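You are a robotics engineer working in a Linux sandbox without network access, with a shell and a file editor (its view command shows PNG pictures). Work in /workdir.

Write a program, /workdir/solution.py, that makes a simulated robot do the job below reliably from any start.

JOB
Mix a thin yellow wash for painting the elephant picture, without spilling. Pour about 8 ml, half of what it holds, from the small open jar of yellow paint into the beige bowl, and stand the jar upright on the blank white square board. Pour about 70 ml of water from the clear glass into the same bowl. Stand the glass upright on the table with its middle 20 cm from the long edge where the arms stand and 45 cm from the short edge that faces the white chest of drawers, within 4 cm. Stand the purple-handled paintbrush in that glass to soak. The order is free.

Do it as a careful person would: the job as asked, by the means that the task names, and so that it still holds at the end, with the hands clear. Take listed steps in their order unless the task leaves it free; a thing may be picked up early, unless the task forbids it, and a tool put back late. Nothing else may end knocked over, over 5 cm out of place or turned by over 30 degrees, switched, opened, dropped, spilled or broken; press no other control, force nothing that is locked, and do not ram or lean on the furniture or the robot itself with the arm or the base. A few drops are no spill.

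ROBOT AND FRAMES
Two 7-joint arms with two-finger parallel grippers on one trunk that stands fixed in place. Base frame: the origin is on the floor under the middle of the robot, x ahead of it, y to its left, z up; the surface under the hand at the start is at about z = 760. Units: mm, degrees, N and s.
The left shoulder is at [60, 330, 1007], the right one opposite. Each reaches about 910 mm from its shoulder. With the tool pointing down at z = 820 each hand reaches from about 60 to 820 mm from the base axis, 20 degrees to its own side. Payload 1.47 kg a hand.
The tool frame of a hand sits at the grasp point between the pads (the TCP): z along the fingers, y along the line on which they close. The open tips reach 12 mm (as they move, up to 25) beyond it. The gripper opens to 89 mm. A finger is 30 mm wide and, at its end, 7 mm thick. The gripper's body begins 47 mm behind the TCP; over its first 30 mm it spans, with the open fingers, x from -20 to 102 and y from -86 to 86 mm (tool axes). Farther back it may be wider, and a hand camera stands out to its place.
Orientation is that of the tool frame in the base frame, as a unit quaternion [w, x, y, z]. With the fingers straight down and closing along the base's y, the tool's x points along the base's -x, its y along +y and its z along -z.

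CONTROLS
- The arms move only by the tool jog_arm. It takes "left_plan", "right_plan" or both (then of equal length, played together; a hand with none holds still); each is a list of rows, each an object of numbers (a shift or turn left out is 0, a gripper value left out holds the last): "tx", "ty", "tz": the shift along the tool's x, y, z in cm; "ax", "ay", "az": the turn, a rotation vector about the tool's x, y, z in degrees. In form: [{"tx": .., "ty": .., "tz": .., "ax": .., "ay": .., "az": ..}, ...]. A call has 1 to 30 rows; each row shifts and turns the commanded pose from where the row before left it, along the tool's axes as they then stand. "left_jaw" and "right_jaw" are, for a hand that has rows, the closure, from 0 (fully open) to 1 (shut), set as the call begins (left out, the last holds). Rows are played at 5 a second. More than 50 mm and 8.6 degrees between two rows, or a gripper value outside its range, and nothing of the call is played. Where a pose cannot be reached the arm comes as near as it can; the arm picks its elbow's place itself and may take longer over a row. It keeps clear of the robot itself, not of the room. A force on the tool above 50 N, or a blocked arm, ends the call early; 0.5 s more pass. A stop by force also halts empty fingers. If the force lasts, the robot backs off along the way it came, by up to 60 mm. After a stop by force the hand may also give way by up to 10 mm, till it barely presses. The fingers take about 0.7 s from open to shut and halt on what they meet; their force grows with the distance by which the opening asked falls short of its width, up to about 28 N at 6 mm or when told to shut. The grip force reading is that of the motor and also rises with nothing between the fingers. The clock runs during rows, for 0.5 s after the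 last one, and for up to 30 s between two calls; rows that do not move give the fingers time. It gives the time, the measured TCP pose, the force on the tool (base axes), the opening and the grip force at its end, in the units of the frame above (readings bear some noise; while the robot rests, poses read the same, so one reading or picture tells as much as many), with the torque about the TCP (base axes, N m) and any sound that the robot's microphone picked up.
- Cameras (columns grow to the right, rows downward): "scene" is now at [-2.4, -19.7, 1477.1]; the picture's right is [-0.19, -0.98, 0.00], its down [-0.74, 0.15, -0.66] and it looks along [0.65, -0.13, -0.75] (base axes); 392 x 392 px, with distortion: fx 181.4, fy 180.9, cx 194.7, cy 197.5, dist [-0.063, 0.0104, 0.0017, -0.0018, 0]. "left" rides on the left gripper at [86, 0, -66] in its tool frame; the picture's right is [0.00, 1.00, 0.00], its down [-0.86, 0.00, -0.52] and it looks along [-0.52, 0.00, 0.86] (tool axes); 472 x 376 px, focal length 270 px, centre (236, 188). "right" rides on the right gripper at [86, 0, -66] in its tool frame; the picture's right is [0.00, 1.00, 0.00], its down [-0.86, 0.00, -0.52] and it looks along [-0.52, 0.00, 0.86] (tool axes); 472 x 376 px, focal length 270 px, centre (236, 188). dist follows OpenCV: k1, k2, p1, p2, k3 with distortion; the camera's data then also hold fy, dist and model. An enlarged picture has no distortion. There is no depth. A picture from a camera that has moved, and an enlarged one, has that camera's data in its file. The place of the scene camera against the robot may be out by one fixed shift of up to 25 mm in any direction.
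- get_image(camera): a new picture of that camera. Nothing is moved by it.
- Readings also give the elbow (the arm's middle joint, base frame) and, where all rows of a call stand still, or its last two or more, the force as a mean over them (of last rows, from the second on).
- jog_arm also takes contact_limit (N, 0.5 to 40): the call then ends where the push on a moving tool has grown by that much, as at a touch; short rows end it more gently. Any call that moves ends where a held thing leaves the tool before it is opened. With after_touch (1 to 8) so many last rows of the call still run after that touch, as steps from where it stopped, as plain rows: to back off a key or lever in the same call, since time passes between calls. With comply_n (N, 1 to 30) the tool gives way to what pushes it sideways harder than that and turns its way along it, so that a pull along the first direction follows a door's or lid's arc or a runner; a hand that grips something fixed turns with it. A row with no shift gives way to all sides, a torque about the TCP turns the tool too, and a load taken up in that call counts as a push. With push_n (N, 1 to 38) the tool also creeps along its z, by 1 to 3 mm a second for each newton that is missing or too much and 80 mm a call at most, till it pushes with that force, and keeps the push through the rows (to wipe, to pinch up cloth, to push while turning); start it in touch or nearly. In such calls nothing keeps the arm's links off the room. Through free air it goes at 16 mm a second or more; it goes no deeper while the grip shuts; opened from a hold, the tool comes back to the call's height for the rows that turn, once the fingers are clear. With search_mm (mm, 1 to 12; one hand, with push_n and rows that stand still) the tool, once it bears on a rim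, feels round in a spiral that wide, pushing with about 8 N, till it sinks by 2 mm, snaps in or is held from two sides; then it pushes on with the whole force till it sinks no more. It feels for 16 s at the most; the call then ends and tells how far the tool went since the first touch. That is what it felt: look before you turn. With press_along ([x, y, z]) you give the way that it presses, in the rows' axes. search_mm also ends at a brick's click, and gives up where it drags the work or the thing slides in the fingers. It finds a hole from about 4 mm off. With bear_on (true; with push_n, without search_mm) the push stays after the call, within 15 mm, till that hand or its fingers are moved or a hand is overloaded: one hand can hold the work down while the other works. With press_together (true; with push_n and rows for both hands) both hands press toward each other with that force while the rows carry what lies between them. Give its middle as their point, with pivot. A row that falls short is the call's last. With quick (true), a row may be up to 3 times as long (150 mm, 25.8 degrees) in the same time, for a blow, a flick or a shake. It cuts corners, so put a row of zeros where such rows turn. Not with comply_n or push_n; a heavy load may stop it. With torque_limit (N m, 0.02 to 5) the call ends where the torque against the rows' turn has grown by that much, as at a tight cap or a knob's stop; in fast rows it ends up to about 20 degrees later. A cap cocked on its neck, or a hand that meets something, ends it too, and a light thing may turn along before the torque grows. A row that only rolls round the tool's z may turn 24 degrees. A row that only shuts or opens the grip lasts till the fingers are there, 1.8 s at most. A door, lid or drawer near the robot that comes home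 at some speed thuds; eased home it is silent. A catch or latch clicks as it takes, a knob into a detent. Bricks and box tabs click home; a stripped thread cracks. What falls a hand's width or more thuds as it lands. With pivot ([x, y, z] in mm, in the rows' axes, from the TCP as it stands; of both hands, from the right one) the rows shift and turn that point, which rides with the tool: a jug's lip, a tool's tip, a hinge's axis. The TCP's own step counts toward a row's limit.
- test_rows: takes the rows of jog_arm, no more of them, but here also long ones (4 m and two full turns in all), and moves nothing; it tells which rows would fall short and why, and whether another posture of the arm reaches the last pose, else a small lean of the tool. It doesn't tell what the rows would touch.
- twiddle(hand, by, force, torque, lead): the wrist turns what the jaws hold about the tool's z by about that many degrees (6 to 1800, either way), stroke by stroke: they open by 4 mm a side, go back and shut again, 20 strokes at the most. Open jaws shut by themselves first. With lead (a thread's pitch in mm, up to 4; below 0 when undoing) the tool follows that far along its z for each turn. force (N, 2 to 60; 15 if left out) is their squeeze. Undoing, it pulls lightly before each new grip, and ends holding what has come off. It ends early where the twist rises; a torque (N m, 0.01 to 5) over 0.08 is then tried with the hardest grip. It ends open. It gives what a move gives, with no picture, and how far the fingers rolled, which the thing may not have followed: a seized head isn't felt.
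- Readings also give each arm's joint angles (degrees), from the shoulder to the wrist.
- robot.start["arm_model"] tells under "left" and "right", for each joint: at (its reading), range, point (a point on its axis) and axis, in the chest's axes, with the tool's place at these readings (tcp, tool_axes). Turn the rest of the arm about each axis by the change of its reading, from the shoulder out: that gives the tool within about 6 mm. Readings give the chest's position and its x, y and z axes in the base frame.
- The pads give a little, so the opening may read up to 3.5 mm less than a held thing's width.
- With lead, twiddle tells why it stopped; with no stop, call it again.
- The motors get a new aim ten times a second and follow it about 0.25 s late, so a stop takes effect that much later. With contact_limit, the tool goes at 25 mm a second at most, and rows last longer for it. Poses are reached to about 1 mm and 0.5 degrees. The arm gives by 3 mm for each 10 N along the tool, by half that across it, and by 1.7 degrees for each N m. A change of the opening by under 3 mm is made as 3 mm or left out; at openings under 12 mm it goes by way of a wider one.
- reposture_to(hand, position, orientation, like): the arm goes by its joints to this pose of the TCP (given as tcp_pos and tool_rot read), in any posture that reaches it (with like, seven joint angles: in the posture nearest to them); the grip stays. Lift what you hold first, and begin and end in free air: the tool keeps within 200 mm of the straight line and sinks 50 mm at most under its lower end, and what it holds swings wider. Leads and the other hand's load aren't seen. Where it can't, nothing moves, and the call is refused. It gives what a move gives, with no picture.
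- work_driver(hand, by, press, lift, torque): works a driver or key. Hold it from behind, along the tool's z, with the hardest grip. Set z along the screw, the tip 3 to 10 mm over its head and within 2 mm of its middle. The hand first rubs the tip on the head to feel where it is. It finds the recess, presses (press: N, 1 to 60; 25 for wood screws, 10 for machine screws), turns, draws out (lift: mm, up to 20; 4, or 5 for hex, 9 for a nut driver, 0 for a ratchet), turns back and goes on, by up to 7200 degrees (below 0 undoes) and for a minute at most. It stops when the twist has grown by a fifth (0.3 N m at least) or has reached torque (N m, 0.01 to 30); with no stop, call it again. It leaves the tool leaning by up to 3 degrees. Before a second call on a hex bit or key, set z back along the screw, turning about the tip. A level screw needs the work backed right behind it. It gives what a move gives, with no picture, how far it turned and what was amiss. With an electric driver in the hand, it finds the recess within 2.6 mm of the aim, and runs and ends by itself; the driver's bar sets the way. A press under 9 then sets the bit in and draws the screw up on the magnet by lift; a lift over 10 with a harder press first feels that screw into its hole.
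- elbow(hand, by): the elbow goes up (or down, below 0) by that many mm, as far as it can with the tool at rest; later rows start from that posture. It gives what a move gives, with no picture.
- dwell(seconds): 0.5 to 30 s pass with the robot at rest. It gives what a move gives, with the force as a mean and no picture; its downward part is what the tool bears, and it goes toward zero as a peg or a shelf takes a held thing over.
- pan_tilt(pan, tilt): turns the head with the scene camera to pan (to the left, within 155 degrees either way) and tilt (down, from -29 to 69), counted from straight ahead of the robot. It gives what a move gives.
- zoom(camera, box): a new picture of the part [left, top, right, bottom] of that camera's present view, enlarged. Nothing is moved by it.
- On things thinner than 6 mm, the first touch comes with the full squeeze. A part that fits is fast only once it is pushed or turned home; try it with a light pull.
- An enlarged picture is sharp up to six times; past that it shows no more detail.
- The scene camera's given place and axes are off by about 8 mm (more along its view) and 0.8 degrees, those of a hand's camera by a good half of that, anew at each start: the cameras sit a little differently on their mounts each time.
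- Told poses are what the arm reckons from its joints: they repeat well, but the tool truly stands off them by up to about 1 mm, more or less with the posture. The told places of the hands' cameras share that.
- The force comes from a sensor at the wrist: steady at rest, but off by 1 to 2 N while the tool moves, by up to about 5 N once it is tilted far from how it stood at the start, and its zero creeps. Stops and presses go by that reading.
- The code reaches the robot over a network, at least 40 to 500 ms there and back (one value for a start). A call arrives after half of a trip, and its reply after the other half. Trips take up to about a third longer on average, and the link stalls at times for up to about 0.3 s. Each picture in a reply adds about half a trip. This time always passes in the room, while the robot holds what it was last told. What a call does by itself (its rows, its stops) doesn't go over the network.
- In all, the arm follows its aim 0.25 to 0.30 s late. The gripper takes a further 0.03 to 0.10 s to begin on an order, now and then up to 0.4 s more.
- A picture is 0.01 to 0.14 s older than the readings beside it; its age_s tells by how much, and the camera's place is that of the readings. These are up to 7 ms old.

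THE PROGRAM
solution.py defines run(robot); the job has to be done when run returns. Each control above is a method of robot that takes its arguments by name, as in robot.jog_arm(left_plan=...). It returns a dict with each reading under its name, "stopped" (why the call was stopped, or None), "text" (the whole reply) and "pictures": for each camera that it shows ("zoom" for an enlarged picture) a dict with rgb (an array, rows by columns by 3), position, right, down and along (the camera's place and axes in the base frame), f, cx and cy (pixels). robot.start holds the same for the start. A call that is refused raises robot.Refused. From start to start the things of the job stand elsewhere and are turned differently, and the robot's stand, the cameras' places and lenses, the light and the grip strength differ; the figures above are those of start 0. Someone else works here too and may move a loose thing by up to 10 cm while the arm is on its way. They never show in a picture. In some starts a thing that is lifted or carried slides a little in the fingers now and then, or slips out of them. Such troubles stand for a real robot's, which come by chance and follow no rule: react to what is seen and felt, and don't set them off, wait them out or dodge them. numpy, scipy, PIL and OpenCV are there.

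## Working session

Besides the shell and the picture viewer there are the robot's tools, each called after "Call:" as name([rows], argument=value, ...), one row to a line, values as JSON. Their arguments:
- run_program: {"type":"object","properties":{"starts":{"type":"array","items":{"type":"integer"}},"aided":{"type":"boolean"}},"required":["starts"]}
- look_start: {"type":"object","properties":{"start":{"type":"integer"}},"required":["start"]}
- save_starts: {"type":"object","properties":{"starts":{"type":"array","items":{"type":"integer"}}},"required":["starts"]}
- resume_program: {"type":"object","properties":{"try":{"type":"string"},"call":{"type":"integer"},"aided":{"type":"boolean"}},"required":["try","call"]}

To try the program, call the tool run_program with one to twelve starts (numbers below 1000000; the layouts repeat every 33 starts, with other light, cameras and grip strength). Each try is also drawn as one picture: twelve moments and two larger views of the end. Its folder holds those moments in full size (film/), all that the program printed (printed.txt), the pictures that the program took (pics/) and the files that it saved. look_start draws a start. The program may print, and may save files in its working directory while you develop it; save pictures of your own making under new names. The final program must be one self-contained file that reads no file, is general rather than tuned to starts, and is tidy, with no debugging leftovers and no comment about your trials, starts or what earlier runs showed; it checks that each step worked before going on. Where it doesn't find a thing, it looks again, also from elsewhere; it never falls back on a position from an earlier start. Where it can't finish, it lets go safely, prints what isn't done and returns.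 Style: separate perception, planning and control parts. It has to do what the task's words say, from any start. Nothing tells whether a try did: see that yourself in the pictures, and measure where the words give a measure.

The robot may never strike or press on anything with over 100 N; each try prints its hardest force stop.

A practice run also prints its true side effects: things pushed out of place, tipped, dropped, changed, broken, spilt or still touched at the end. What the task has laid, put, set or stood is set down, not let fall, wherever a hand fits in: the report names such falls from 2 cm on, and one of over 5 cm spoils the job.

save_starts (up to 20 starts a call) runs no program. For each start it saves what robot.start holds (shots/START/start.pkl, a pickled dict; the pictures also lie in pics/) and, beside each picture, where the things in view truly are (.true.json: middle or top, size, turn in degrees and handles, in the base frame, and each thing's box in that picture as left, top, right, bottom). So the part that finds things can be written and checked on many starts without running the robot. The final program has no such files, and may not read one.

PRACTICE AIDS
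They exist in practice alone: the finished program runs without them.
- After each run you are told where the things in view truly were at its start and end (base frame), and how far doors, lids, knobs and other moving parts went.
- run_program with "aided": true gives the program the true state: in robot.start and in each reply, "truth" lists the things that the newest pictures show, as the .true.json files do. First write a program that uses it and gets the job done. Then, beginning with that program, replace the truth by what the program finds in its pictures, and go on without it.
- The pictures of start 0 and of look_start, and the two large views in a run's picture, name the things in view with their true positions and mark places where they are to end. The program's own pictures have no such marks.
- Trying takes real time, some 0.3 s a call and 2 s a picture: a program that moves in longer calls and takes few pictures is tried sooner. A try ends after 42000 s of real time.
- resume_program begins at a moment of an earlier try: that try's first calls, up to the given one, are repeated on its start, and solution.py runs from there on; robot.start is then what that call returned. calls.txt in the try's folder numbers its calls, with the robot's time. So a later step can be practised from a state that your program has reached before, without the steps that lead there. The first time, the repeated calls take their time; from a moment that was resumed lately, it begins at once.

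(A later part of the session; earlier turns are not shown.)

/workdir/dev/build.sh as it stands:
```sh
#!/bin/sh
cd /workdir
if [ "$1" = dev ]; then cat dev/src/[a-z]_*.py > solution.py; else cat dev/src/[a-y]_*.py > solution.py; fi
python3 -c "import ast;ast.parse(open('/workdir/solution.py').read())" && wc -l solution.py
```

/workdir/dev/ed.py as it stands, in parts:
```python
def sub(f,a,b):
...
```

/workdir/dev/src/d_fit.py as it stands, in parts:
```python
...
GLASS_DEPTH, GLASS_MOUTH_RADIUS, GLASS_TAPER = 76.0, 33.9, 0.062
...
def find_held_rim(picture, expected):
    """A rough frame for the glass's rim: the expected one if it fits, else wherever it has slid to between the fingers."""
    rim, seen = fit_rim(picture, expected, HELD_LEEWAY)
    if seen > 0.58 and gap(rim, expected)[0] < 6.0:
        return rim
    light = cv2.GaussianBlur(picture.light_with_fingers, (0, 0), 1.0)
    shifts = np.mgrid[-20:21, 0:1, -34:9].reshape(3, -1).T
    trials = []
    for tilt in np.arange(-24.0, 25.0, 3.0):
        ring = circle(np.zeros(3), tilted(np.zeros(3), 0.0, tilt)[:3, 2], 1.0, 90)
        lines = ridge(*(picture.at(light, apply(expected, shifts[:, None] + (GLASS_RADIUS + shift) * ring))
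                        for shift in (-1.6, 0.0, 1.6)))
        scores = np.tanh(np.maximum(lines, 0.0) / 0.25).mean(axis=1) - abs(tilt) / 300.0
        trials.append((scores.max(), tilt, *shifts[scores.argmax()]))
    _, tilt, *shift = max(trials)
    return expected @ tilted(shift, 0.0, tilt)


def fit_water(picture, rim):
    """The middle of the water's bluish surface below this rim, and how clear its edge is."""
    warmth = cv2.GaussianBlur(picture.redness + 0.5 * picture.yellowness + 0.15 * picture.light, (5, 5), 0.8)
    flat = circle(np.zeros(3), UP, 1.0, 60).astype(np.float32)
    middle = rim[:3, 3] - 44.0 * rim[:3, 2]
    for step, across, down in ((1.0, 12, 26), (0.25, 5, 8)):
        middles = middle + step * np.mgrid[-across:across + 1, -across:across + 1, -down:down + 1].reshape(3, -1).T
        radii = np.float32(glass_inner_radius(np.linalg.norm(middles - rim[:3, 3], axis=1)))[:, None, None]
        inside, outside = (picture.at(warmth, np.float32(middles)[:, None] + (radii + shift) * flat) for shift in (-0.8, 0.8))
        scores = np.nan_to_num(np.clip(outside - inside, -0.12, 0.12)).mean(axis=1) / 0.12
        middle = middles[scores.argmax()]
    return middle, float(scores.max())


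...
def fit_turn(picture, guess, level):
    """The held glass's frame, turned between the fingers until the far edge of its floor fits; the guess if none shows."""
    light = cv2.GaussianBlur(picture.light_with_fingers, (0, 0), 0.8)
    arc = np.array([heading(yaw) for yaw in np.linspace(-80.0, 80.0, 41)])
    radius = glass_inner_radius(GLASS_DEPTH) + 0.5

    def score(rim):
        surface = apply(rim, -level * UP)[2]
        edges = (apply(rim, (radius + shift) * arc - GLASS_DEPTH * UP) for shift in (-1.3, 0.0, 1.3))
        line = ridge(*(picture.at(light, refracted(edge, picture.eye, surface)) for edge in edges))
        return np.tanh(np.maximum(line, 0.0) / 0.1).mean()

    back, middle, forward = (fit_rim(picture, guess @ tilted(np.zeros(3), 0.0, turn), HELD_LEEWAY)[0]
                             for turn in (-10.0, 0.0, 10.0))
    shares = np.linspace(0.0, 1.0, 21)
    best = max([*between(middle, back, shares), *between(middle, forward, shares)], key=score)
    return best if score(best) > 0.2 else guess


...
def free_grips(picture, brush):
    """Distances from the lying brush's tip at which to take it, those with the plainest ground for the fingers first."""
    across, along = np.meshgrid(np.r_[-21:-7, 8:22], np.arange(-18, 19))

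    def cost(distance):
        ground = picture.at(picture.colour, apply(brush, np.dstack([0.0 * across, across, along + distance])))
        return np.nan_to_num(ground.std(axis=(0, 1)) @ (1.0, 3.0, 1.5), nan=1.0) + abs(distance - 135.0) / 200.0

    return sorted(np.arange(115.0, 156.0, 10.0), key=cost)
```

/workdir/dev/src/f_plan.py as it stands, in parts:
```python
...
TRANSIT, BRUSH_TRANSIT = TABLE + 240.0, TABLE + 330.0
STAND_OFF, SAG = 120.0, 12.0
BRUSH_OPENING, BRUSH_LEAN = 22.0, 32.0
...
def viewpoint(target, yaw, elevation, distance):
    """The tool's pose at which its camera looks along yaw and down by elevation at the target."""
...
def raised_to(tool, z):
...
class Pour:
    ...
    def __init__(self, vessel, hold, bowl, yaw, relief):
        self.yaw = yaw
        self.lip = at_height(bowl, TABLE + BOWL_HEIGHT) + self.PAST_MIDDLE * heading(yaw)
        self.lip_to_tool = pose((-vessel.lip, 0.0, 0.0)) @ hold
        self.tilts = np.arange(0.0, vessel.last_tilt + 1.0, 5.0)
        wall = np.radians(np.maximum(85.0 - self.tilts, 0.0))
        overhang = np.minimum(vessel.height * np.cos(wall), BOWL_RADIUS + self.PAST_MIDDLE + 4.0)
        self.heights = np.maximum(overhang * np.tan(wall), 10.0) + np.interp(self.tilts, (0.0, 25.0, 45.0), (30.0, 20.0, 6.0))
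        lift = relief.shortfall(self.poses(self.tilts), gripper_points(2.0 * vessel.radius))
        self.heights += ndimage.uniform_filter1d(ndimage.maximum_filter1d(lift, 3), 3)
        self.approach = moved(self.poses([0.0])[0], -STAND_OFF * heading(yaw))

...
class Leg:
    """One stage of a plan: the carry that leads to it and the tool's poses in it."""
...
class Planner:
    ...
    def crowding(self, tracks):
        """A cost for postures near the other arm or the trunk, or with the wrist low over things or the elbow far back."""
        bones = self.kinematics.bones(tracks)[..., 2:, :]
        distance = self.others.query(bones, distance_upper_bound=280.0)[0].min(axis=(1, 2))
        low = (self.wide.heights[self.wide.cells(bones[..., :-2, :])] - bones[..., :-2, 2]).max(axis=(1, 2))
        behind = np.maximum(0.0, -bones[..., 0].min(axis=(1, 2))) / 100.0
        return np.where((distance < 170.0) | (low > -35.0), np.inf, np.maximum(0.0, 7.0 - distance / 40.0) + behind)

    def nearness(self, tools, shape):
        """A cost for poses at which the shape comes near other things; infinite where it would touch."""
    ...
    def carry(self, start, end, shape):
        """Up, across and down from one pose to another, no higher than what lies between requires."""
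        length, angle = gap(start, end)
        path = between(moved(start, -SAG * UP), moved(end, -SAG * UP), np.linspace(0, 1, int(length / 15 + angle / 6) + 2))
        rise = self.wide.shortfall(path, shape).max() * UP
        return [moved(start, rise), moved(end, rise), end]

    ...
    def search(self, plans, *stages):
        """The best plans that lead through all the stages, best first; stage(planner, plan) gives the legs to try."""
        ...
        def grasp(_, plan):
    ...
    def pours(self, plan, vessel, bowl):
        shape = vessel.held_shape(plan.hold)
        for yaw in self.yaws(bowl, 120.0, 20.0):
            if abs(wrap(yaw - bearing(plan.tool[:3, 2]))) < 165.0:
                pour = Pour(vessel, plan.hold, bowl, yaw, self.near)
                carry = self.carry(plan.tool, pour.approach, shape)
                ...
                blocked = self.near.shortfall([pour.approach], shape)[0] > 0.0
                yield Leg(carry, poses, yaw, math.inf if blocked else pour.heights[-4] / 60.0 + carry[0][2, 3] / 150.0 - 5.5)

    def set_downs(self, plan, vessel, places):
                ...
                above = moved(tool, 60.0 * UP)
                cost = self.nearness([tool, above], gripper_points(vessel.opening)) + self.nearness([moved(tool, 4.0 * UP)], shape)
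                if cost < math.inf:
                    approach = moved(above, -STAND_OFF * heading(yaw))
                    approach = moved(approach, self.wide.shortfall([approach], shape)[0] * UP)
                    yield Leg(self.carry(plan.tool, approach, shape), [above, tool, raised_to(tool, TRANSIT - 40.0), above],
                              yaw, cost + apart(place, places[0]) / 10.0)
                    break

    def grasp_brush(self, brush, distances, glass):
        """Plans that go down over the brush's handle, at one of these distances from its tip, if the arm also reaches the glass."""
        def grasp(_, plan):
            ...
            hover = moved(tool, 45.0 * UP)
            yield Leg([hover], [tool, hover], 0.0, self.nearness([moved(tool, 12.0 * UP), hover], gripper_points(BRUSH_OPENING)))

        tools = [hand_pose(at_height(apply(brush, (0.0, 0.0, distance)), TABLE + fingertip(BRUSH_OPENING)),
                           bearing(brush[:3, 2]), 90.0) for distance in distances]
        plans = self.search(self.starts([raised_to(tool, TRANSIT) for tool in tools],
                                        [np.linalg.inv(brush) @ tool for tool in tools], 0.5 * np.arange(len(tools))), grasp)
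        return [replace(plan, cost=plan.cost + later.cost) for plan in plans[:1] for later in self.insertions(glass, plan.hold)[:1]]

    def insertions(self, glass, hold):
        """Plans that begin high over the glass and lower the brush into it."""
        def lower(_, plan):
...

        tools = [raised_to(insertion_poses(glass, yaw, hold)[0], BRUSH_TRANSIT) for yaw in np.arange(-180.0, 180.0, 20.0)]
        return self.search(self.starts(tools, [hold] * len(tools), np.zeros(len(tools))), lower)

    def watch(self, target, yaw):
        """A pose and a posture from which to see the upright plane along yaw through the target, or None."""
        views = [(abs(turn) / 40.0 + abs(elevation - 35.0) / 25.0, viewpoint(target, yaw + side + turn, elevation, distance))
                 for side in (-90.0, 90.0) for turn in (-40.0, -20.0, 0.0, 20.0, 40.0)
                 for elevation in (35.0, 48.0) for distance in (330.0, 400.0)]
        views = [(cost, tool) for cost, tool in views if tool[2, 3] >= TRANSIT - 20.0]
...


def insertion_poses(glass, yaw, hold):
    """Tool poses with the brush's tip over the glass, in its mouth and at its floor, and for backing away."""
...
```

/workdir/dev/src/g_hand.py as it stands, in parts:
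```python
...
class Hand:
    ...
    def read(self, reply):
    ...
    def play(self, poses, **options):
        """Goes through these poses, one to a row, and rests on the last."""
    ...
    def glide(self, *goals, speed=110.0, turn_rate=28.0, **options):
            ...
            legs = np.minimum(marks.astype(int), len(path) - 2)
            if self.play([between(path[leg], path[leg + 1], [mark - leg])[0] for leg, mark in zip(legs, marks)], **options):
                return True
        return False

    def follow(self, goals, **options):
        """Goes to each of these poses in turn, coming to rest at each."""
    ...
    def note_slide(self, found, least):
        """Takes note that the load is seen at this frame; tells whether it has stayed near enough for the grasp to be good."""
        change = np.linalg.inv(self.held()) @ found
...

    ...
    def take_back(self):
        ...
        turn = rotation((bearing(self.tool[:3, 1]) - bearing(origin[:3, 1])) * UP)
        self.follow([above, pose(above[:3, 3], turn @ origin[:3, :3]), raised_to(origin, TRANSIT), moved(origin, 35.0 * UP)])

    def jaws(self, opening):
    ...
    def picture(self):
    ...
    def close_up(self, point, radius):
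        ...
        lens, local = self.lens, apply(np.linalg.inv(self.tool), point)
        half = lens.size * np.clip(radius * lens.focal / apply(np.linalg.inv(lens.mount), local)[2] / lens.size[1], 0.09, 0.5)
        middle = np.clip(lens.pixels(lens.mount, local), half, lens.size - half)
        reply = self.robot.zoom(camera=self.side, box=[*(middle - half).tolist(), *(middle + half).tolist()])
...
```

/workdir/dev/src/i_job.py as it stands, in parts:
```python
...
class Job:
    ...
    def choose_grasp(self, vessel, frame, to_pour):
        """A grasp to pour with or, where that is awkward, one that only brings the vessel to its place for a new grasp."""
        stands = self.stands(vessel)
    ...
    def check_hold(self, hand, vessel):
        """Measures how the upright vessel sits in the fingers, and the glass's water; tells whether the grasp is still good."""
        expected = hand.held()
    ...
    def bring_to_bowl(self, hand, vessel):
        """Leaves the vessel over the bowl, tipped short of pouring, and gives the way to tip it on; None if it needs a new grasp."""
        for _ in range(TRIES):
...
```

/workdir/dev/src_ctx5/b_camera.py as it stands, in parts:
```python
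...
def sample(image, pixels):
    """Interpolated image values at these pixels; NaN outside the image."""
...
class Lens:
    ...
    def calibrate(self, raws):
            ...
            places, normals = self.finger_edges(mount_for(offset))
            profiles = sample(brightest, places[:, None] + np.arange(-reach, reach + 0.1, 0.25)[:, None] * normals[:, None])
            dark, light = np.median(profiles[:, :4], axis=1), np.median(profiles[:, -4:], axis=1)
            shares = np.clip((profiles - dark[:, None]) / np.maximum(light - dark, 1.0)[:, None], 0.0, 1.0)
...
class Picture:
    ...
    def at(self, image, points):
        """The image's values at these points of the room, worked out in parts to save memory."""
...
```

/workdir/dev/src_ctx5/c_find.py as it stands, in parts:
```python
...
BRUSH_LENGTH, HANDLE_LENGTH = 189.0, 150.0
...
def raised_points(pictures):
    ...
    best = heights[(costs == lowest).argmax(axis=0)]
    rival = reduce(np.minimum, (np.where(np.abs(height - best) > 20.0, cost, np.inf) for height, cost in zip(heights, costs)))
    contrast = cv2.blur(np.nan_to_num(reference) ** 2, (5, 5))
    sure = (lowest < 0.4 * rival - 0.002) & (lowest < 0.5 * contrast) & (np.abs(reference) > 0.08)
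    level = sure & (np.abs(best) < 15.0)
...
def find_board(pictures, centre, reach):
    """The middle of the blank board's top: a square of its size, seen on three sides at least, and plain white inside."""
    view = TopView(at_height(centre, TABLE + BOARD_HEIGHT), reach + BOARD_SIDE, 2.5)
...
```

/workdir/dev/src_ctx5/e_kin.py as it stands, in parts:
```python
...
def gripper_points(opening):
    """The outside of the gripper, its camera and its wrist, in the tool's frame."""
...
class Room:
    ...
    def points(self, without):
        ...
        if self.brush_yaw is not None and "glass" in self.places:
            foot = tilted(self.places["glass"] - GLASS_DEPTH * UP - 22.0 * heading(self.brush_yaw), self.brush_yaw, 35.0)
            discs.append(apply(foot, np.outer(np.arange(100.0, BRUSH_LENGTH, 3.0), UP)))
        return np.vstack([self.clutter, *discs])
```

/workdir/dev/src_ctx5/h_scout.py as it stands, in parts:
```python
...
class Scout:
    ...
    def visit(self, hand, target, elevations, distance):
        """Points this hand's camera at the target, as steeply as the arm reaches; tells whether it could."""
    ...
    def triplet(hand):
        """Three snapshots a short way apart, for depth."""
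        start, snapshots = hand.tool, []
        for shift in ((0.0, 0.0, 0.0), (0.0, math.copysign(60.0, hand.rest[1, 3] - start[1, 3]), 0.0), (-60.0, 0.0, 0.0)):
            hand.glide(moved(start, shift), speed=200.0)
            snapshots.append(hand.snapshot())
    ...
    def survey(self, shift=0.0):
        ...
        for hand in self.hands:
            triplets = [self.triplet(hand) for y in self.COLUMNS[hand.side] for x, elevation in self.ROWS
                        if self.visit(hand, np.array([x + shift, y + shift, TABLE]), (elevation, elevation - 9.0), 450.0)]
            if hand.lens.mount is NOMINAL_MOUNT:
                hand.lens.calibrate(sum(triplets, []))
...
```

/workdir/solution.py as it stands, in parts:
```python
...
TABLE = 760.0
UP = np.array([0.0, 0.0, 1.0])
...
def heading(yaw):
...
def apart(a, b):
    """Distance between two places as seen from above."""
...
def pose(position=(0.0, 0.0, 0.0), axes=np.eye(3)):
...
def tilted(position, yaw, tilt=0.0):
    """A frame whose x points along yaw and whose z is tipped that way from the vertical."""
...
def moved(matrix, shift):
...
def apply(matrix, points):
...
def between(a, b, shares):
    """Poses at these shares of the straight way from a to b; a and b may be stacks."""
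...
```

```bash
cd /workdir; cp solution.py dev/sol_before_tidy.py; cat > dev/tidy.py <<'EOF'
exec(open('dev/ed.py').read())
sub('b_camera.py','''            profiles = sample(brightest, places[:, None] + np.arange(-reach, reach + 0.1, 0.25)[:, None] * normals[:, None])
''','''            outward = np.arange(-reach, reach + 0.1, 0.25)[:, None]
            profiles = sample(brightest, places[:, None] + outward * normals[:, None])
''')
sub('c_find.py','''    rival = reduce(np.minimum, (np.where(np.abs(height - best) > 20.0, cost, np.inf) for height, cost in zip(heights, costs)))
''','''    rival = reduce(np.minimum, (np.where(np.abs(height - best) > 20.0, cost, np.inf)
                                for height, cost in zip(heights, costs)))
''')
sub('c_find.py','a square of its size, seen on three sides at least, and plain white inside.','a square of its size, seen on three sides or more, white inside.')
sub('d_fit.py',"the expected one if it fits, else wherever it has slid to between the fingers.","the expected one if it fits, else where it has slid to in the fingers.")
sub('d_fit.py','''        inside, outside = (picture.at(warmth, np.float32(middles)[:, None] + (radii + shift) * flat) for shift in (-0.8, 0.8))
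''','''        inside, outside = (picture.at(warmth, np.float32(middles)[:, None] + (radii + shift) * flat)
                           for shift in (-0.8, 0.8))
''')
sub('d_fit.py',"The held glass's frame, turned between the fingers until the far edge of its floor fits; the guess if none shows.","The held glass's frame, turned in the fingers until the far edge of its floor fits; the guess if none shows.")
sub('d_fit.py',"Distances from the lying brush's tip at which to take it, those with the plainest ground for the fingers first.","Distances from the lying brush's tip at which to take it, with the plainest ground for the fingers first.")
sub('e_kin.py','''            foot = tilted(self.places["glass"] - GLASS_DEPTH * UP - 22.0 * heading(self.brush_yaw), self.brush_yaw, 35.0)
            discs.append(apply(foot, np.outer(np.arange(100.0, BRUSH_LENGTH, 3.0), UP)))
''','''            tip = self.places["glass"] - GLASS_DEPTH * UP - 22.0 * heading(self.brush_yaw)
            discs.append(apply(tilted(tip, self.brush_yaw, 35.0), np.outer(np.arange(100.0, BRUSH_LENGTH, 3.0), UP)))
''')
sub('f_plan.py','''        self.heights = np.maximum(overhang * np.tan(wall), 10.0) + np.interp(self.tilts, (0.0, 25.0, 45.0), (30.0, 20.0, 6.0))
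''','''        margin = np.interp(self.tilts, (0.0, 25.0, 45.0), (30.0, 20.0, 6.0))
        self.heights = np.maximum(overhang * np.tan(wall), 10.0) + margin
''')
sub('f_plan.py',"A cost for postures near the other arm or the trunk, or with the wrist low over things or the elbow far back.","A cost for postures near the other arm or the trunk, with the wrist low or with the elbow far back.")
sub('f_plan.py','''        path = between(moved(start, -SAG * UP), moved(end, -SAG * UP), np.linspace(0, 1, int(length / 15 + angle / 6) + 2))
''','''        shares = np.linspace(0.0, 1.0, int(length / 15.0 + angle / 6.0) + 2)
        path = between(moved(start, -SAG * UP), moved(end, -SAG * UP), shares)
''')
sub('f_plan.py','''                yield Leg(carry, poses, yaw, math.inf if blocked else pour.heights[-4] / 60.0 + carry[0][2, 3] / 150.0 - 5.5)
''','''                cost = math.inf if blocked else pour.heights[-4] / 60.0 + carry[0][2, 3] / 150.0 - 5.5
                yield Leg(carry, poses, yaw, cost)
''')
sub('f_plan.py','''                cost = self.nearness([tool, above], gripper_points(vessel.opening)) + self.nearness([moved(tool, 4.0 * UP)], shape)
''','''                cost = (self.nearness([tool, above], gripper_points(vessel.opening))
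                        + self.nearness([moved(tool, 4.0 * UP)], shape))
''')
sub('f_plan.py','''                    yield Leg(self.carry(plan.tool, approach, shape), [above, tool, raised_to(tool, TRANSIT - 40.0), above],
                              yaw, cost + apart(place, places[0]) / 10.0)
''','''                    poses = [above, tool, raised_to(tool, TRANSIT - 40.0), above]
                    yield Leg(self.carry(plan.tool, approach, shape), poses, yaw, cost + apart(place, places[0]) / 10.0)
''')
sub('f_plan.py',"Plans that go down over the brush's handle, at one of these distances from its tip, if the arm also reaches the glass.","Plans to take the brush at one of these distances from its tip, if the arm also reaches the glass.")
sub('f_plan.py','''            yield Leg([hover], [tool, hover], 0.0, self.nearness([moved(tool, 12.0 * UP), hover], gripper_points(BRUSH_OPENING)))
''','''            cost = self.nearness([moved(tool, 12.0 * UP), hover], gripper_points(BRUSH_OPENING))
            yield Leg([hover], [tool, hover], 0.0, cost)
''')
sub('f_plan.py','''        plans = self.search(self.starts([raised_to(tool, TRANSIT) for tool in tools],
                                        [np.linalg.inv(brush) @ tool for tool in tools], 0.5 * np.arange(len(tools))), grasp)
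        return [replace(plan, cost=plan.cost + later.cost) for plan in plans[:1] for later in self.insertions(glass, plan.hold)[:1]]
''','''        holds = [np.linalg.inv(brush) @ tool for tool in tools]
        starts = self.starts([raised_to(tool, TRANSIT) for tool in tools], holds, 0.5 * np.arange(len(tools)))
        return [replace(plan, cost=plan.cost + later.cost)
                for plan in self.search(starts, grasp)[:1] for later in self.insertions(glass, plan.hold)[:1]]
''')
sub('f_plan.py','''        tools = [raised_to(insertion_poses(glass, yaw, hold)[0], BRUSH_TRANSIT) for yaw in np.arange(-180.0, 180.0, 20.0)]
''','''        tools = [raised_to(insertion_poses(glass, yaw, hold)[0], BRUSH_TRANSIT)
                 for yaw in np.arange(-180.0, 180.0, 20.0)]
''')
sub('f_plan.py','''        views = [(abs(turn) / 40.0 + abs(elevation - 35.0) / 25.0, viewpoint(target, yaw + side + turn, elevation, distance))
''','''        views = [(abs(turn) / 40.0 + abs(elevation - 35.0) / 25.0,
                  viewpoint(target, yaw + side + turn, elevation, distance))
''')
sub('g_hand.py','''            if self.play([between(path[leg], path[leg + 1], [mark - leg])[0] for leg, mark in zip(legs, marks)], **options):
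''','''            poses = [between(path[leg], path[leg + 1], [mark - leg])[0] for leg, mark in zip(legs, marks)]
            if self.play(poses, **options):
''')
sub('g_hand.py',"Takes note that the load is seen at this frame; tells whether it has stayed near enough for the grasp to be good.","Takes note that the load is seen at this frame; tells whether the grasp is still good.")
sub('g_hand.py','''        self.follow([above, pose(above[:3, 3], turn @ origin[:3, :3]), raised_to(origin, TRANSIT), moved(origin, 35.0 * UP)])
''','''        level = pose(above[:3, 3], turn @ origin[:3, :3])
        self.follow([above, level, raised_to(origin, TRANSIT), moved(origin, 35.0 * UP)])
''')
sub('g_hand.py','''        half = lens.size * np.clip(radius * lens.focal / apply(np.linalg.inv(lens.mount), local)[2] / lens.size[1], 0.09, 0.5)
''','''        depth = apply(np.linalg.inv(lens.mount), local)[2]
        half = lens.size * np.clip(radius * lens.focal / depth / lens.size[1], 0.09, 0.5)
''')
sub('h_scout.py','''        for shift in ((0.0, 0.0, 0.0), (0.0, math.copysign(60.0, hand.rest[1, 3] - start[1, 3]), 0.0), (-60.0, 0.0, 0.0)):
''','''        sideways = math.copysign(60.0, hand.rest[1, 3] - start[1, 3])
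        for shift in ((0.0, 0.0, 0.0), (0.0, sideways, 0.0), (-60.0, 0.0, 0.0)):
''')
sub('h_scout.py','''            triplets = [self.triplet(hand) for y in self.COLUMNS[hand.side] for x, elevation in self.ROWS
                        if self.visit(hand, np.array([x + shift, y + shift, TABLE]), (elevation, elevation - 9.0), 450.0)]
''','''            stations = [(np.array([x + shift, y + shift, TABLE]), (elevation, elevation - 9.0))
                        for y in self.COLUMNS[hand.side] for x, elevation in self.ROWS]
            triplets = [self.triplet(hand) for station in stations if self.visit(hand, *station, 450.0)]
''')
sub('i_job.py',"A grasp to pour with or, where that is awkward, one that only brings the vessel to its place for a new grasp.","A grasp to pour with or, where that is awkward, one that brings the vessel to its place for a new grasp.")
sub('i_job.py',"Measures how the upright vessel sits in the fingers, and the glass's water; tells whether the grasp is still good.","Measures how the upright vessel sits in the fingers, and the water; tells whether the grasp is good.")
sub('i_job.py',"Leaves the vessel over the bowl, tipped short of pouring, and gives the way to tip it on; None if it needs a new grasp.","Tips the vessel over the bowl, short of pouring, and gives the way on; None if it needs a new grasp.")
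EOF
python3 dev/tidy.py && dev/build.sh && awk 'length>120{print FILENAME":"FNR": "$0}' dev/src/[a-i]_*.py; python3 -c "import solution; print('ok')"; head -20 dev/t33.py; head -20 dev/t34.py; grep -n "^# ---" -B3 solution.py | head -60
```

```text
1876 solution.py
ok
__name__='x'
exec(open('/workdir/dev/t30.py').read())
C=cases();o=[]
for c in C:
    if c[:2] in (('025_start39',45),) or c[0]=='021_start51': continue
    P,E=get(c);rim=fit_turn(P,find_held_rim(P,E),level_of(water_at_level(c[6])))
    signed=math.degrees(math.atan2(rim[:3,2]@unit(at_height(P.tool[:3,0] if c[7]=='b' else P.tool[:3,2],0)),rim[2,2]))
    o.append((c[7]=='b',c[6],c[4],signed))
    if abs(abs(signed)-c[4])>1.2: print(c[0][1:],c[1],'true',c[4],'est %.1f'%signed,(np.linalg.inv(E)@rim)[:3,3])
o=np.array(o)
for nm,m in (('tilt',o[:,0]==1),('up',(o[:,0]==0)&(o[:,1]<40)),('low',(o[:,0]==0)&(o[:,1]>40))):
    e=o[m,3]-o[m,2];print(nm,e.mean().round(2),e.std().round(2))
exec(open('/workdir/dev/rl.py').read())
run='027_start22';st,L=state(run)
d=pickle.load(open('/workdir/shots/22/start.pkl','rb'))
K={h:Kinematics(d['arm_model'][h],pose(d['chest position'],np.array(d['chest axes']).T)) for h in SIDES}
room=Room();room.clutter=st['clutter'];room.places=st['places'];print(room.places)
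for l in open(f'/workdir/runs/{run}/moves.txt'):
    if 74<=int(l.split()[0])<=80: print(l.strip())
c=room.clutter;j=room.places['jar']
n=c[np.hypot(*(c-j)[:,:2].T)<120];print(len(n),n[:,2].max() if len(n) else 0)
room.places['jar']=np.array([518.,44.6,798]);j=room.places['jar']
REST=np.array([-60.0, -10.0, 0.0, 100.0, 0.0, 80.0, 0.0])
pl=Planner(K['right'],room,K['left'].bones(REST),('jar',))
stands=[room.places['board'],*circle(room.places['board'],UP,35.0,6)]
pours=partial(Planner.pours,vessel=JAR,bowl=room.places['bowl']);sd=partial(Planner.set_downs,vessel=JAR,places=stands)
print(K['right'].low,K['right'].high)
ps=pl.grasp_vessel(JAR,pose(j),pours,sd)
for p in ps: print(round(p.cost,1),[round(l.yaw) for l in p.legs],p.track[0].round(),p.track[-1].round(), pl.others.query(K['right'].bones(p.track[None])[...,2:,:])[0].min().round())
q=np.array([17.,24,18,122,114,27,-145]);T=K['right'].forward(q[None])[0][0];print(T[:3,3])
s=Plan(T,JAR.grip(35),q[None])
a=pl.search([s],pours);print([(round(p.cost,1),round(p.legs[0].yaw),p.track[-1].round()) for p in a])
23-SIDES = ("left", "right")
24-
25-
26:# ----------------------------------------------------------------------------------------
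27-# Geometry
28:# ----------------------------------------------------------------------------------------
--
123-    hint = (0.0, 1.0, 0.0) if abs(unit(axis)[1]) < 0.9 else (1.0, 0.0, 0.0)
124-    return apply(frame_along(centre, axis, hint), radius * flat)
125-
126:# ----------------------------------------------------------------------------------------
127-# Perception: cameras
128:# ----------------------------------------------------------------------------------------
--
265-        """The size of a pixel at this point."""
266-        return float(np.linalg.norm(point - self.eye) / self.focal)
267-
268:# ----------------------------------------------------------------------------------------
269-# Perception: the things on the table
270:# ----------------------------------------------------------------------------------------
--
516-        return None
517-    return apply(plane, np.column_stack([middle + ends[:, None] * direction, np.zeros(2)]))
518-
519:# ----------------------------------------------------------------------------------------
520-# Perception: close measurements of the glass, the jar, the paint and the brush
521:# ----------------------------------------------------------------------------------------
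--
708-
709-    return sorted(np.arange(115.0, 156.0, 10.0), key=cost)
710-
711:# ----------------------------------------------------------------------------------------
712-# Planning: the arms and the room
713:# ----------------------------------------------------------------------------------------
--
878-            discs.append(apply(tilted(tip, self.brush_yaw, 35.0), np.outer(np.arange(100.0, BRUSH_LENGTH, 3.0), UP)))
879-        return np.vstack([self.clutter, *discs])
880-
881:# ----------------------------------------------------------------------------------------
882-# Planning: grasps, pours and routes
883:# ----------------------------------------------------------------------------------------
--
1149-    poses = [tilted(tip, yaw, BRUSH_LEAN) @ hold for tip in tips]
1150-    return poses + [poses[-1] @ pose((0.0, 0.0, -70.0))]
1151-
1152:# ----------------------------------------------------------------------------------------
1153-# Control: the arms
1154:# ----------------------------------------------------------------------------------------
--
1355-        reply = self.robot.zoom(camera=self.side, box=[*(middle - half).tolist(), *(middle + half).tolist()])
1356-        return Picture(reply["pictures"]["zoom"], lens, self.opening)
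1357-
1358:# ----------------------------------------------------------------------------------------
1359-# Control: looking for things
1360:# ----------------------------------------------------------------------------------------
--
1518-                return frame
1519-        raise Trouble(f"the {name} was not found")
1520-
1521:# ----------------------------------------------------------------------------------------
```

```bash
cd /workdir; for f in dev/src/[a-h]_*.py; do python3 - "$f" <<'EOF'
import sys
f=sys.argv[1];s=open(f).read().rstrip('\n')+'\n\n';open(f,'w').write(s)
EOF
done; dev/build.sh; grep -n "^# ---" -B3 solution.py | sed -n 8,22p; python3 -c "import solution; print('ok')"; rm -rf __pycache__; cp solution.py dev/sol_v1.py
```

```text
1882 solution.py
123-    hint = (0.0, 1.0, 0.0) if abs(unit(axis)[1]) < 0.9 else (1.0, 0.0, 0.0)
124-    return apply(frame_along(centre, axis, hint), radius * flat)
125-
126:# ----------------------------------------------------------------------------------------
127-# Perception: cameras
128:# ----------------------------------------------------------------------------------------
--
265-        """The size of a pixel at this point."""
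266-        return float(np.linalg.norm(point - self.eye) / self.focal)
267-
268:# ----------------------------------------------------------------------------------------
269-# Perception: the things on the table
270:# ----------------------------------------------------------------------------------------
--
517-    return apply(plane, np.column_stack([middle + ends[:, None] * direction, np.zeros(2)]))
ok
```

```bash
cd /workdir; python3 - <<'EOF'
import glob
fs=sorted(glob.glob('dev/src/[a-i]_*.py'))
for i,f in enumerate(fs):
    s=open(f).read().strip('\n')+'\n'
    open(f,'w').write(s if i==0 else '\n\n'+s)
EOF
dev/build.sh; grep -n "^# ---" -B3 solution.py | sed -n 8,22p; tail -8 solution.py; python3 -B -c "import solution; print('ok')"; cp solution.py dev/sol_v1.py; head -5 dev/src/z_dev.py
```

```text
1884 solution.py
124-    return apply(frame_along(centre, axis, hint), radius * flat)
125-
126-
127:# ----------------------------------------------------------------------------------------
128-# Perception: cameras
129:# ----------------------------------------------------------------------------------------
--
267-        return float(np.linalg.norm(point - self.eye) / self.focal)
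268-
269-
270:# ----------------------------------------------------------------------------------------
271-# Perception: the things on the table
272:# ----------------------------------------------------------------------------------------
--
519-    return apply(plane, np.column_stack([middle + ends[:, None] * direction, np.zeros(2)]))
        return [name for name in steps if name not in done]


def run(robot):
    job = Job(robot)
    undone = job.run()
    print(f"Poured about {job.paint:.1f} ml of paint and {job.water:.0f} ml of water.")
    print("Not done: " + "; ".join(undone) + "." if undone else "All steps are seen to be done.")
ok


# ---- DEV ONLY ----
import time as _time, traceback as _tb, json as _json, pickle as _pickle, sys as _sys
_LOG, _MOV = open("log.txt", "w"), open("moves.txt", "w")
```

Call:
run_program(starts=[1003,1005,1006,1008,1011,1019,1020,1021,1022,1023], aided=false)

```text
start 1003: the program ran to its end; ended at 545 s after 211 calls; force stops 0; side effects: none; picture: runs/030_start1003/film.png
truly, at the start (base frame, mm): paint jar middle [658.0, 123.0, 779.0], turned -118.0 degrees; bead bowl middle [420.0, -30.0, 781.0], turned -90.0 degrees; blank board middle [390.0, 200.0, 762.0], turned -90.0 degrees; rinsing glass middle [750.0, -205.0, 803.0], turned -90.0 degrees; craft table top top [620.0, 50.0, 760.0], turned -90.0 degrees; flat paintbrush middle [568.0, -54.0, 767.0], turned 45.0 degrees; eraser middle [520.0, -250.0, 766.0], turned -65.0 degrees; tape roll middle [530.0, -137.0, 763.0], turned 96.0 degrees; mixing cup middle [650.0, -195.0, 776.0], turned -90.0 degrees; pencil middle [634.0, -142.0, 763.0], turned -14.0 degrees; dryer switch middle [676.0, -385.0, 810.0], slid to -0.0 (shut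 0.0, open 16.0); colouring pencil middle [571.0, -473.0, 763.0], turned -2.0 degrees
truly, at the end (base frame, mm): paint jar middle [389.0, 203.0, 784.0], turned -105.0 degrees; bead bowl middle [420.0, -30.0, 781.0], turned -90.0 degrees; blank board middle [390.0, 200.0, 762.0], turned -90.0 degrees; rinsing glass middle [410.0, -247.0, 803.0], turned -60.0 degrees; craft table top top [620.0, 50.0, 760.0], turned -90.0 degrees; flat paintbrush middle [397.0, -272.0, 845.0], turned 61.0 degrees
truly, parts that move: dryer switch slides from 0 (shut) to 16 (open) mm: -0 at the start, -0 to -0 on the way, -0 at the end; glue pump slides from 0 (shut) to 13 (open) mm: -0 at the start, -0 to -0 on the way, -0 at the end; shavings drawer slides from 0 (shut) to 52 (open) mm: -0 at the start, -0 to -0 on the way, -0 at the end
Poured about 7.8 ml of paint and 72 ml of water.
All steps are seen to be done.

start 1005: the program ran to its end; ended at 531 s after 236 calls; force stops 0; side effects: none; picture: runs/030_start1005/film.png
truly, at the start (base frame, mm): paint jar middle [539.0, 101.0, 779.0], turned 65.0 degrees; bead bowl middle [287.0, -136.0, 781.0], turned -165.0 degrees; blank board middle [367.0, 322.0, 762.0], turned -106.0 degrees; rinsing glass middle [750.0, -205.0, 803.0], turned -90.0 degrees; craft table top top [620.0, 50.0, 760.0], turned -90.0 degrees; flat paintbrush middle [568.0, -54.0, 767.0], turned 45.0 degrees; eraser middle [520.0, -250.0, 766.0], turned -65.0 degrees; tape roll middle [530.0, -137.0, 763.0], turned 96.0 degrees; mixing cup middle [650.0, -195.0, 776.0], turned -90.0 degrees; pencil middle [634.0, -142.0, 763.0], turned -14.0 degrees; dryer switch middle [676.0, -385.0, 810.0], slid to -0.0 (shut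 0.0, open 16.0); craft dryer middle [669.0, -383.0, 783.0], turned 160.0 degrees; colouring pencil middle [571.0, -473.0, 763.0], turned -2.0 degrees; colouring pencil middle [577.0, -504.0, 763.0], turned 1.0 degrees
truly, at the end (base frame, mm): paint jar middle [372.0, 317.0, 784.0], turned 108.0 degrees; bead bowl middle [287.0, -136.0, 781.0], turned -165.0 degrees; blank board middle [367.0, 322.0, 762.0], turned -106.0 degrees; rinsing glass middle [411.0, -251.0, 803.0], turned -40.0 degrees; craft table top top [620.0, 50.0, 760.0], turned -90.0 degrees; flat paintbrush middle [397.0, -276.0, 845.0], turned 60.0 degrees
truly, parts that move: dryer switch slides from 0 (shut) to 16 (open) mm: -0 at the start, -0 to -0 on the way, -0 at the end; glue pump slides from 0 (shut) to 13 (open) mm: -0 at the start, -0 to -0 on the way, -0 at the end; shavings drawer slides from 0 (shut) to 52 (open) mm: -0 at the start, -0 to -0 on the way, -0 at the end
Poured about 7.8 ml of paint and 70 ml of water.
All steps are seen to be done.

start 1006: the program ran to its end; ended at 507 s after 200 calls; force stops 0; side effects: none; picture: runs/030_start1006/film.png
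truly, at the start (base frame, mm): paint jar middle [520.0, 163.0, 779.0], turned 40.0 degrees; bead bowl middle [295.0, 43.0, 781.0], turned -56.0 degrees; blank board middle [417.0, 319.0, 762.0], turned -100.0 degrees; rinsing glass middle [754.0, -182.0, 803.0], turned -138.0 degrees; craft table top top [620.0, 100.0, 760.0], turned -90.0 degrees; flat paintbrush middle [440.0, 91.0, 763.0], turned -79.0 degrees; marker cap middle [593.0, 235.0, 766.0], turned 75.0 degrees; elephant picture middle [631.0, 79.0, 762.0], turned -107.0 degrees; marker pen middle [644.0, 222.0, 766.0], turned 75.0 degrees; stick-on mirror middle [541.0, 376.0, 762.0], turned -90.0 degrees; paint jar lid middle [672.0, 123.0, 770.0], turned -90.0 degrees; eraser middle [520.0, -200.0, 766.0], turned -65.0 degrees; stick-on mirror middle [568.0, 381.0, 762.0], turned -90.0 degrees; backing card middle [550.0, 400.0, 760.0], turned -78.0 degrees; stick-on mirror middle [532.0, 419.0, 762.0], turned -90.0 degrees; tape roll middle [530.0, -87.0, 763.0], turned 96.0 degrees
truly, at the end (base frame, mm): paint jar middle [414.0, 319.0, 784.0], turned 50.0 degrees; bead bowl middle [295.0, 43.0, 781.0], turned -56.0 degrees; blank board middle [417.0, 319.0, 762.0], turned -100.0 degrees; rinsing glass middle [410.0, -202.0, 803.0], turned -92.0 degrees; craft table top top [620.0, 100.0, 760.0], turned -90.0 degrees; flat paintbrush middle [388.0, -220.0, 845.0], turned 39.0 degrees
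truly, parts that move: dryer switch slides from 0 (shut) to 16 (open) mm: -0 at the start, -0 to -0 on the way, -0 at the end; glue pump slides from 0 (shut) to 13 (open) mm: -0 at the start, -0 to -0 on the way, -0 at the end; shavings drawer slides from 0 (shut) to 52 (open) mm: -0 at the start, -0 to -0 on the way, -0 at the end
Poured about 8.4 ml of paint and 74 ml of water.
All steps are seen to be done.

start 1008: the program ran to its end; ended at 511 s after 227 calls; force stops 0; side effects: none; picture: runs/030_start1008/film.png
truly, at the start (base frame, mm): paint jar middle [578.0, 153.0, 779.0], turned 37.0 degrees; bead bowl middle [359.0, -3.0, 781.0], turned 176.0 degrees; blank board middle [423.0, 343.0, 762.0], turned -64.0 degrees; rinsing glass middle [876.0, -282.0, 808.0], turned 177.0 degrees; craft table top top [670.0, 50.0, 760.0], turned -90.0 degrees; flat paintbrush middle [618.0, -54.0, 767.0], turned 45.0 degrees; marker cap middle [643.0, 185.0, 766.0], turned 75.0 degrees; tape roll middle [580.0, -137.0, 763.0], turned 96.0 degrees; eraser middle [570.0, -250.0, 766.0], turned -65.0 degrees; stick-on mirror middle [591.0, 325.0, 762.0], turned -90.0 degrees
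truly, at the end (base frame, mm): paint jar middle [423.0, 341.0, 784.0], turned 18.0 degrees; bead bowl middle [359.0, -3.0, 781.0], turned 176.0 degrees; blank board middle [423.0, 343.0, 762.0], turned -64.0 degrees; rinsing glass middle [461.0, -249.0, 803.0], turned -149.0 degrees; craft table top top [670.0, 50.0, 760.0], turned -90.0 degrees; flat paintbrush middle [447.0, -224.0, 846.0], turned -59.0 degrees
truly, parts that move: glue pump slides from 0 (shut) to 13 (open) mm: -0 at the start, -0 to -0 on the way, -0 at the end; dryer switch slides from 0 (shut) to 16 (open) mm: 0 at the start, 0 to 0 on the way, 0 at the end; shavings drawer slides from 0 (shut) to 52 (open) mm: -0 at the start, -0 to -0 on the way, -0 at the end
Poured about 8.2 ml of paint and 74 ml of water.
All steps are seen to be done.

start 1011: the program ran to its end; ended at 526 s after 275 calls; force stops 0; side effects: none; picture: runs/030_start1011/film.png
truly, at the start (base frame, mm): paint jar middle [739.0, 169.0, 779.0], turned 44.0 degrees; bead bowl middle [422.0, -158.0, 781.0], turned 72.0 degrees; blank board middle [455.0, 34.0, 762.0], turned 172.0 degrees; rinsing glass middle [820.0, -354.0, 803.0], turned -19.0 degrees; craft table top top [670.0, -50.0, 760.0], turned -90.0 degrees; flat paintbrush middle [618.0, -154.0, 767.0], turned 45.0 degrees; marker cap middle [592.0, 634.0, 766.0], turned 85.0 degrees; marker cap middle [582.0, 660.0, 766.0], turned 92.0 degrees; blue marker pen middle [645.0, 630.0, 766.0], turned 85.0 degrees; eraser middle [570.0, -350.0, 766.0], turned -65.0 degrees; red marker pen middle [635.0, 662.0, 766.0], turned 92.0 degrees; tape roll middle [580.0, -237.0, 763.0], turned 96.0 degrees
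truly, at the end (base frame, mm): paint jar middle [453.0, 38.0, 784.0], turned 104.0 degrees; bead bowl middle [422.0, -158.0, 781.0], turned 72.0 degrees; blank board middle [455.0, 34.0, 762.0], turned 172.0 degrees; rinsing glass middle [461.0, -345.0, 803.0], turned 8.0 degrees; craft table top top [670.0, -50.0, 760.0], turned -90.0 degrees; flat paintbrush middle [464.0, -317.0, 845.0], turned -99.0 degrees
truly, parts that move: painting turntable turns from 0 (shut) to 360 (open) degrees: 0 at the start, 0 to 0 on the way, 0 at the end; glue pump slides from 0 (shut) to 13 (open) mm: -0 at the start, -0 to -0 on the way, -0 at the end; dryer switch slides from 0 (shut) to 16 (open) mm: -0 at the start, -0 to -0 on the way, -0 at the end; shavings drawer slides from 0 (shut) to 52 (open) mm: -0 at the start, -0 to -0 on the way, -0 at the end
Poured about 8.0 ml of paint and 70 ml of water.
All steps are seen to be done.

start 1019: the program ran to its end; ended at 451 s after 198 calls; force stops 0; side effects: none; picture: runs/030_start1019/film.png
truly, at the start (base frame, mm): paint jar middle [870.0, 21.0, 779.0], turned 36.0 degrees; bead bowl middle [348.0, 90.0, 781.0], turned -161.0 degrees; blank board middle [333.0, 325.0, 762.0], turned -163.0 degrees; rinsing glass middle [779.0, -205.0, 803.0], turned 82.0 degrees; craft table top top [620.0, 50.0, 760.0], turned -90.0 degrees; flat paintbrush middle [568.0, -54.0, 767.0], turned 45.0 degrees; tape roll middle [530.0, -137.0, 763.0], turned 96.0 degrees; eraser middle [520.0, -250.0, 766.0], turned -65.0 degrees; pencil middle [634.0, -142.0, 763.0], turned -14.0 degrees
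truly, at the end (base frame, mm): paint jar middle [333.0, 324.0, 784.0], turned -13.0 degrees; bead bowl middle [348.0, 90.0, 781.0], turned -161.0 degrees; blank board middle [333.0, 325.0, 762.0], turned -163.0 degrees; rinsing glass middle [411.0, -250.0, 803.0], turned 127.0 degrees; craft table top top [620.0, 50.0, 760.0], turned -90.0 degrees; flat paintbrush middle [396.0, -274.0, 845.0], turned 60.0 degrees
truly, parts that move: glue pump slides from 0 (shut) to 13 (open) mm: -0 at the start, -0 to -0 on the way, -0 at the end; dryer switch slides from 0 (shut) to 16 (open) mm: -0 at the start, -0 to -0 on the way, -0 at the end; shavings drawer slides from 0 (shut) to 52 (open) mm: -0 at the start, -0 to -0 on the way, -0 at the end
Poured about 8.2 ml of paint and 75 ml of water.
All steps are seen to be done.

start 1020: the program ran to its end; ended at 451 s after 213 calls; force stops 0; side effects: none; picture: runs/030_start1020/film.png
truly, at the start (base frame, mm): paint jar middle [783.0, 14.0, 779.0], turned -4.0 degrees; bead bowl middle [466.0, 5.0, 781.0], turned -94.0 degrees; blank board middle [410.0, 481.0, 762.0], turned 20.0 degrees; rinsing glass middle [878.0, -111.0, 803.0], turned 83.0 degrees; craft table top top [720.0, 150.0, 760.0], turned -90.0 degrees; flat paintbrush middle [496.0, 190.0, 763.0], turned -9.0 degrees; eraser middle [620.0, -150.0, 766.0], turned -65.0 degrees; tape roll middle [630.0, -37.0, 763.0], turned 96.0 degrees
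truly, at the end (base frame, mm): paint jar middle [411.0, 481.0, 784.0], turned -8.0 degrees; bead bowl middle [466.0, 5.0, 781.0], turned -94.0 degrees; blank board middle [410.0, 481.0, 762.0], turned 20.0 degrees; rinsing glass middle [512.0, -144.0, 803.0], turned 136.0 degrees; craft table top top [720.0, 150.0, 760.0], turned -90.0 degrees; flat paintbrush middle [500.0, -118.0, 845.0], turned -61.0 degrees
truly, parts that move: dryer switch slides from 0 (shut) to 16 (open) mm: -0 at the start, -0 to -0 on the way, -0 at the end; shavings drawer slides from 0 (shut) to 52 (open) mm: -0 at the start, -0 to -0 on the way, -0 at the end; glue pump slides from 0 (shut) to 13 (open) mm: -0 at the start, -0 to -0 on the way, -0 at the end
Poured about 8.0 ml of paint and 72 ml of water.
All steps are seen to be done.

start 1021: the program ran to its end; ended at 955 s after 506 calls; force stops 0; side effects: none; picture: runs/030_start1021/film.png
truly, at the start (base frame, mm): paint jar middle [478.0, 237.0, 779.0], turned 74.0 degrees; bead bowl middle [353.0, 33.0, 781.0], turned 36.0 degrees; blank board middle [393.0, 403.0, 762.0], turned -28.0 degrees; rinsing glass middle [827.0, -129.0, 803.0], turned 113.0 degrees; craft table top top [670.0, 100.0, 760.0], turned -90.0 degrees; flat paintbrush middle [634.0, 280.0, 763.0], turned -6.0 degrees; tape roll middle [580.0, -87.0, 763.0], turned 96.0 degrees
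truly, at the end (base frame, mm): paint jar middle [395.0, 404.0, 784.0], turned 80.0 degrees; bead bowl middle [353.0, 33.0, 781.0], turned 36.0 degrees; blank board middle [393.0, 403.0, 762.0], turned -28.0 degrees; rinsing glass middle [460.0, -201.0, 803.0], turned 159.0 degrees; craft table top top [670.0, 100.0, 760.0], turned -90.0 degrees; flat paintbrush middle [445.0, -225.0, 845.0], turned 59.0 degrees
truly, parts that move: glue pump slides from 0 (shut) to 13 (open) mm: -0 at the start, -0 to -0 on the way, -0 at the end; dryer switch slides from 0 (shut) to 16 (open) mm: -0 at the start, -0 to -0 on the way, -0 at the end; shavings drawer slides from 0 (shut) to 52 (open) mm: -0 at the start, -0 to -0 on the way, -0 at the end
Mishap: the left arm refused a move: it found no way there; nothing moved.
Mishap: the left arm refused a move: it found no way there; nothing moved.
Mishap: the left arm refused a move: it found no way there; nothing moved.
Poured about 8.0 ml of paint and 73 ml of water.
All steps are seen to be done.

start 1022: the program ran to its end; ended at 448 s after 204 calls; force stops 0; side effects: none; picture: runs/030_start1022/film.png
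truly, at the start (base frame, mm): paint jar middle [516.0, 52.0, 779.0], turned 105.0 degrees; bead bowl middle [291.0, -190.0, 781.0], turned -95.0 degrees; blank board middle [360.0, 228.0, 762.0], turned 123.0 degrees; rinsing glass middle [755.0, -352.0, 803.0], turned 115.0 degrees; craft table top top [620.0, -50.0, 760.0], turned -90.0 degrees; flat paintbrush middle [369.0, -76.0, 763.0], turned -9.0 degrees; eraser middle [520.0, -350.0, 766.0], turned -65.0 degrees; tape roll middle [530.0, -237.0, 763.0], turned 96.0 degrees; marker cap middle [593.0, 85.0, 766.0], turned 75.0 degrees; mixing cup middle [650.0, -295.0, 776.0], turned -90.0 degrees; dryer switch middle [676.0, -485.0, 810.0], slid to -0.0 (shut 0.0, open 16.0); colouring pencil middle [571.0, -573.0, 763.0], turned -2.0 degrees; pencil middle [634.0, -242.0, 763.0], turned -14.0 degrees; stick-on mirror middle [541.0, 226.0, 762.0], turned -90.0 degrees; stick-on mirror middle [568.0, 231.0, 762.0], turned -90.0 degrees; craft dryer middle [669.0, -482.0, 783.0], turned 160.0 degrees
truly, at the end (base frame, mm): paint jar middle [361.0, 230.0, 784.0], turned 136.0 degrees; bead bowl middle [291.0, -190.0, 781.0], turned -95.0 degrees; blank board middle [360.0, 228.0, 762.0], turned 123.0 degrees; rinsing glass middle [411.0, -345.0, 803.0], turned 138.0 degrees; craft table top top [620.0, -50.0, 760.0], turned -90.0 degrees; flat paintbrush middle [406.0, -317.0, 845.0], turned -80.0 degrees; crumpled paper middle [529.0, -740.0, 783.0], turned -90.0 degrees
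truly, parts that move: dryer switch slides from 0 (shut) to 16 (open) mm: -0 at the start, -0 to -0 on the way, -0 at the end; painting turntable turns from 0 (shut) to 360 (open) degrees: 0 at the start, 0 to 0 on the way, 0 at the end; glue pump slides from 0 (shut) to 13 (open) mm: -0 at the start, -0 to -0 on the way, -0 at the end; shavings drawer slides from 0 (shut) to 52 (open) mm: -0 at the start, -0 to -0 on the way, -0 at the end
Poured about 8.3 ml of paint and 70 ml of water.
All steps are seen to be done.

start 1023: the program ran to its end; ended at 420 s after 197 calls; force stops 0; side effects: none; picture: runs/030_start1023/film.png
truly, at the start (base frame, mm): paint jar middle [664.0, 386.0, 779.0], turned 1.0 degrees; bead bowl middle [291.0, 10.0, 781.0], turned 151.0 degrees; blank board middle [431.0, 263.0, 762.0], turned 155.0 degrees; rinsing glass middle [765.0, -136.0, 803.0], turned 117.0 degrees; craft table top top [620.0, 150.0, 760.0], turned -90.0 degrees; flat paintbrush middle [568.0, 46.0, 767.0], turned 45.0 degrees; marker cap middle [593.0, 285.0, 766.0], turned 75.0 degrees; elephant picture middle [631.0, 129.0, 762.0], turned -107.0 degrees; tape roll middle [530.0, -37.0, 763.0], turned 96.0 degrees; paint jar lid middle [672.0, 173.0, 770.0], turned -90.0 degrees; marker pen middle [644.0, 272.0, 766.0], turned 75.0 degrees; eraser middle [520.0, -150.0, 766.0], turned -65.0 degrees; stick-on mirror middle [541.0, 425.0, 762.0], turned -90.0 degrees; stick-on mirror middle [568.0, 431.0, 762.0], turned -90.0 degrees; pencil middle [634.0, -42.0, 763.0], turned -14.0 degrees; backing card middle [550.0, 450.0, 760.0], turned -78.0 degrees
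truly, at the end (base frame, mm): paint jar middle [428.0, 264.0, 784.0], turned -69.0 degrees; bead bowl middle [291.0, 10.0, 781.0], turned 151.0 degrees; blank board middle [431.0, 263.0, 762.0], turned 155.0 degrees; rinsing glass middle [410.0, -150.0, 803.0], turned 67.0 degrees; craft table top top [620.0, 150.0, 760.0], turned -90.0 degrees; flat paintbrush middle [389.0, -169.0, 845.0], turned 41.0 degrees
truly, parts that move: dryer switch slides from 0 (shut) to 16 (open) mm: -0 at the start, -0 to -0 on the way, -0 at the end; glue pump slides from 0 (shut) to 13 (open) mm: -0 at the start, -0 to -0 on the way, -0 at the end; shavings drawer slides from 0 (shut) to 52 (open) mm: -0 at the start, -0 to -0 on the way, -0 at the end
Poured about 8.3 ml of paint and 61 ml of water.
All steps are seen to be done.
```

```bash
cd /workdir; cmp solution.py dev/sol_v1.py && echo same; ls runs/030_start1021; grep -n -i -B2 -A2 "refus" runs/030_start1021/calls.txt | cut -c1-260 | head -70
```

```text
same
calls.txt
film
film.png
pics
printed.txt
solution.py
```

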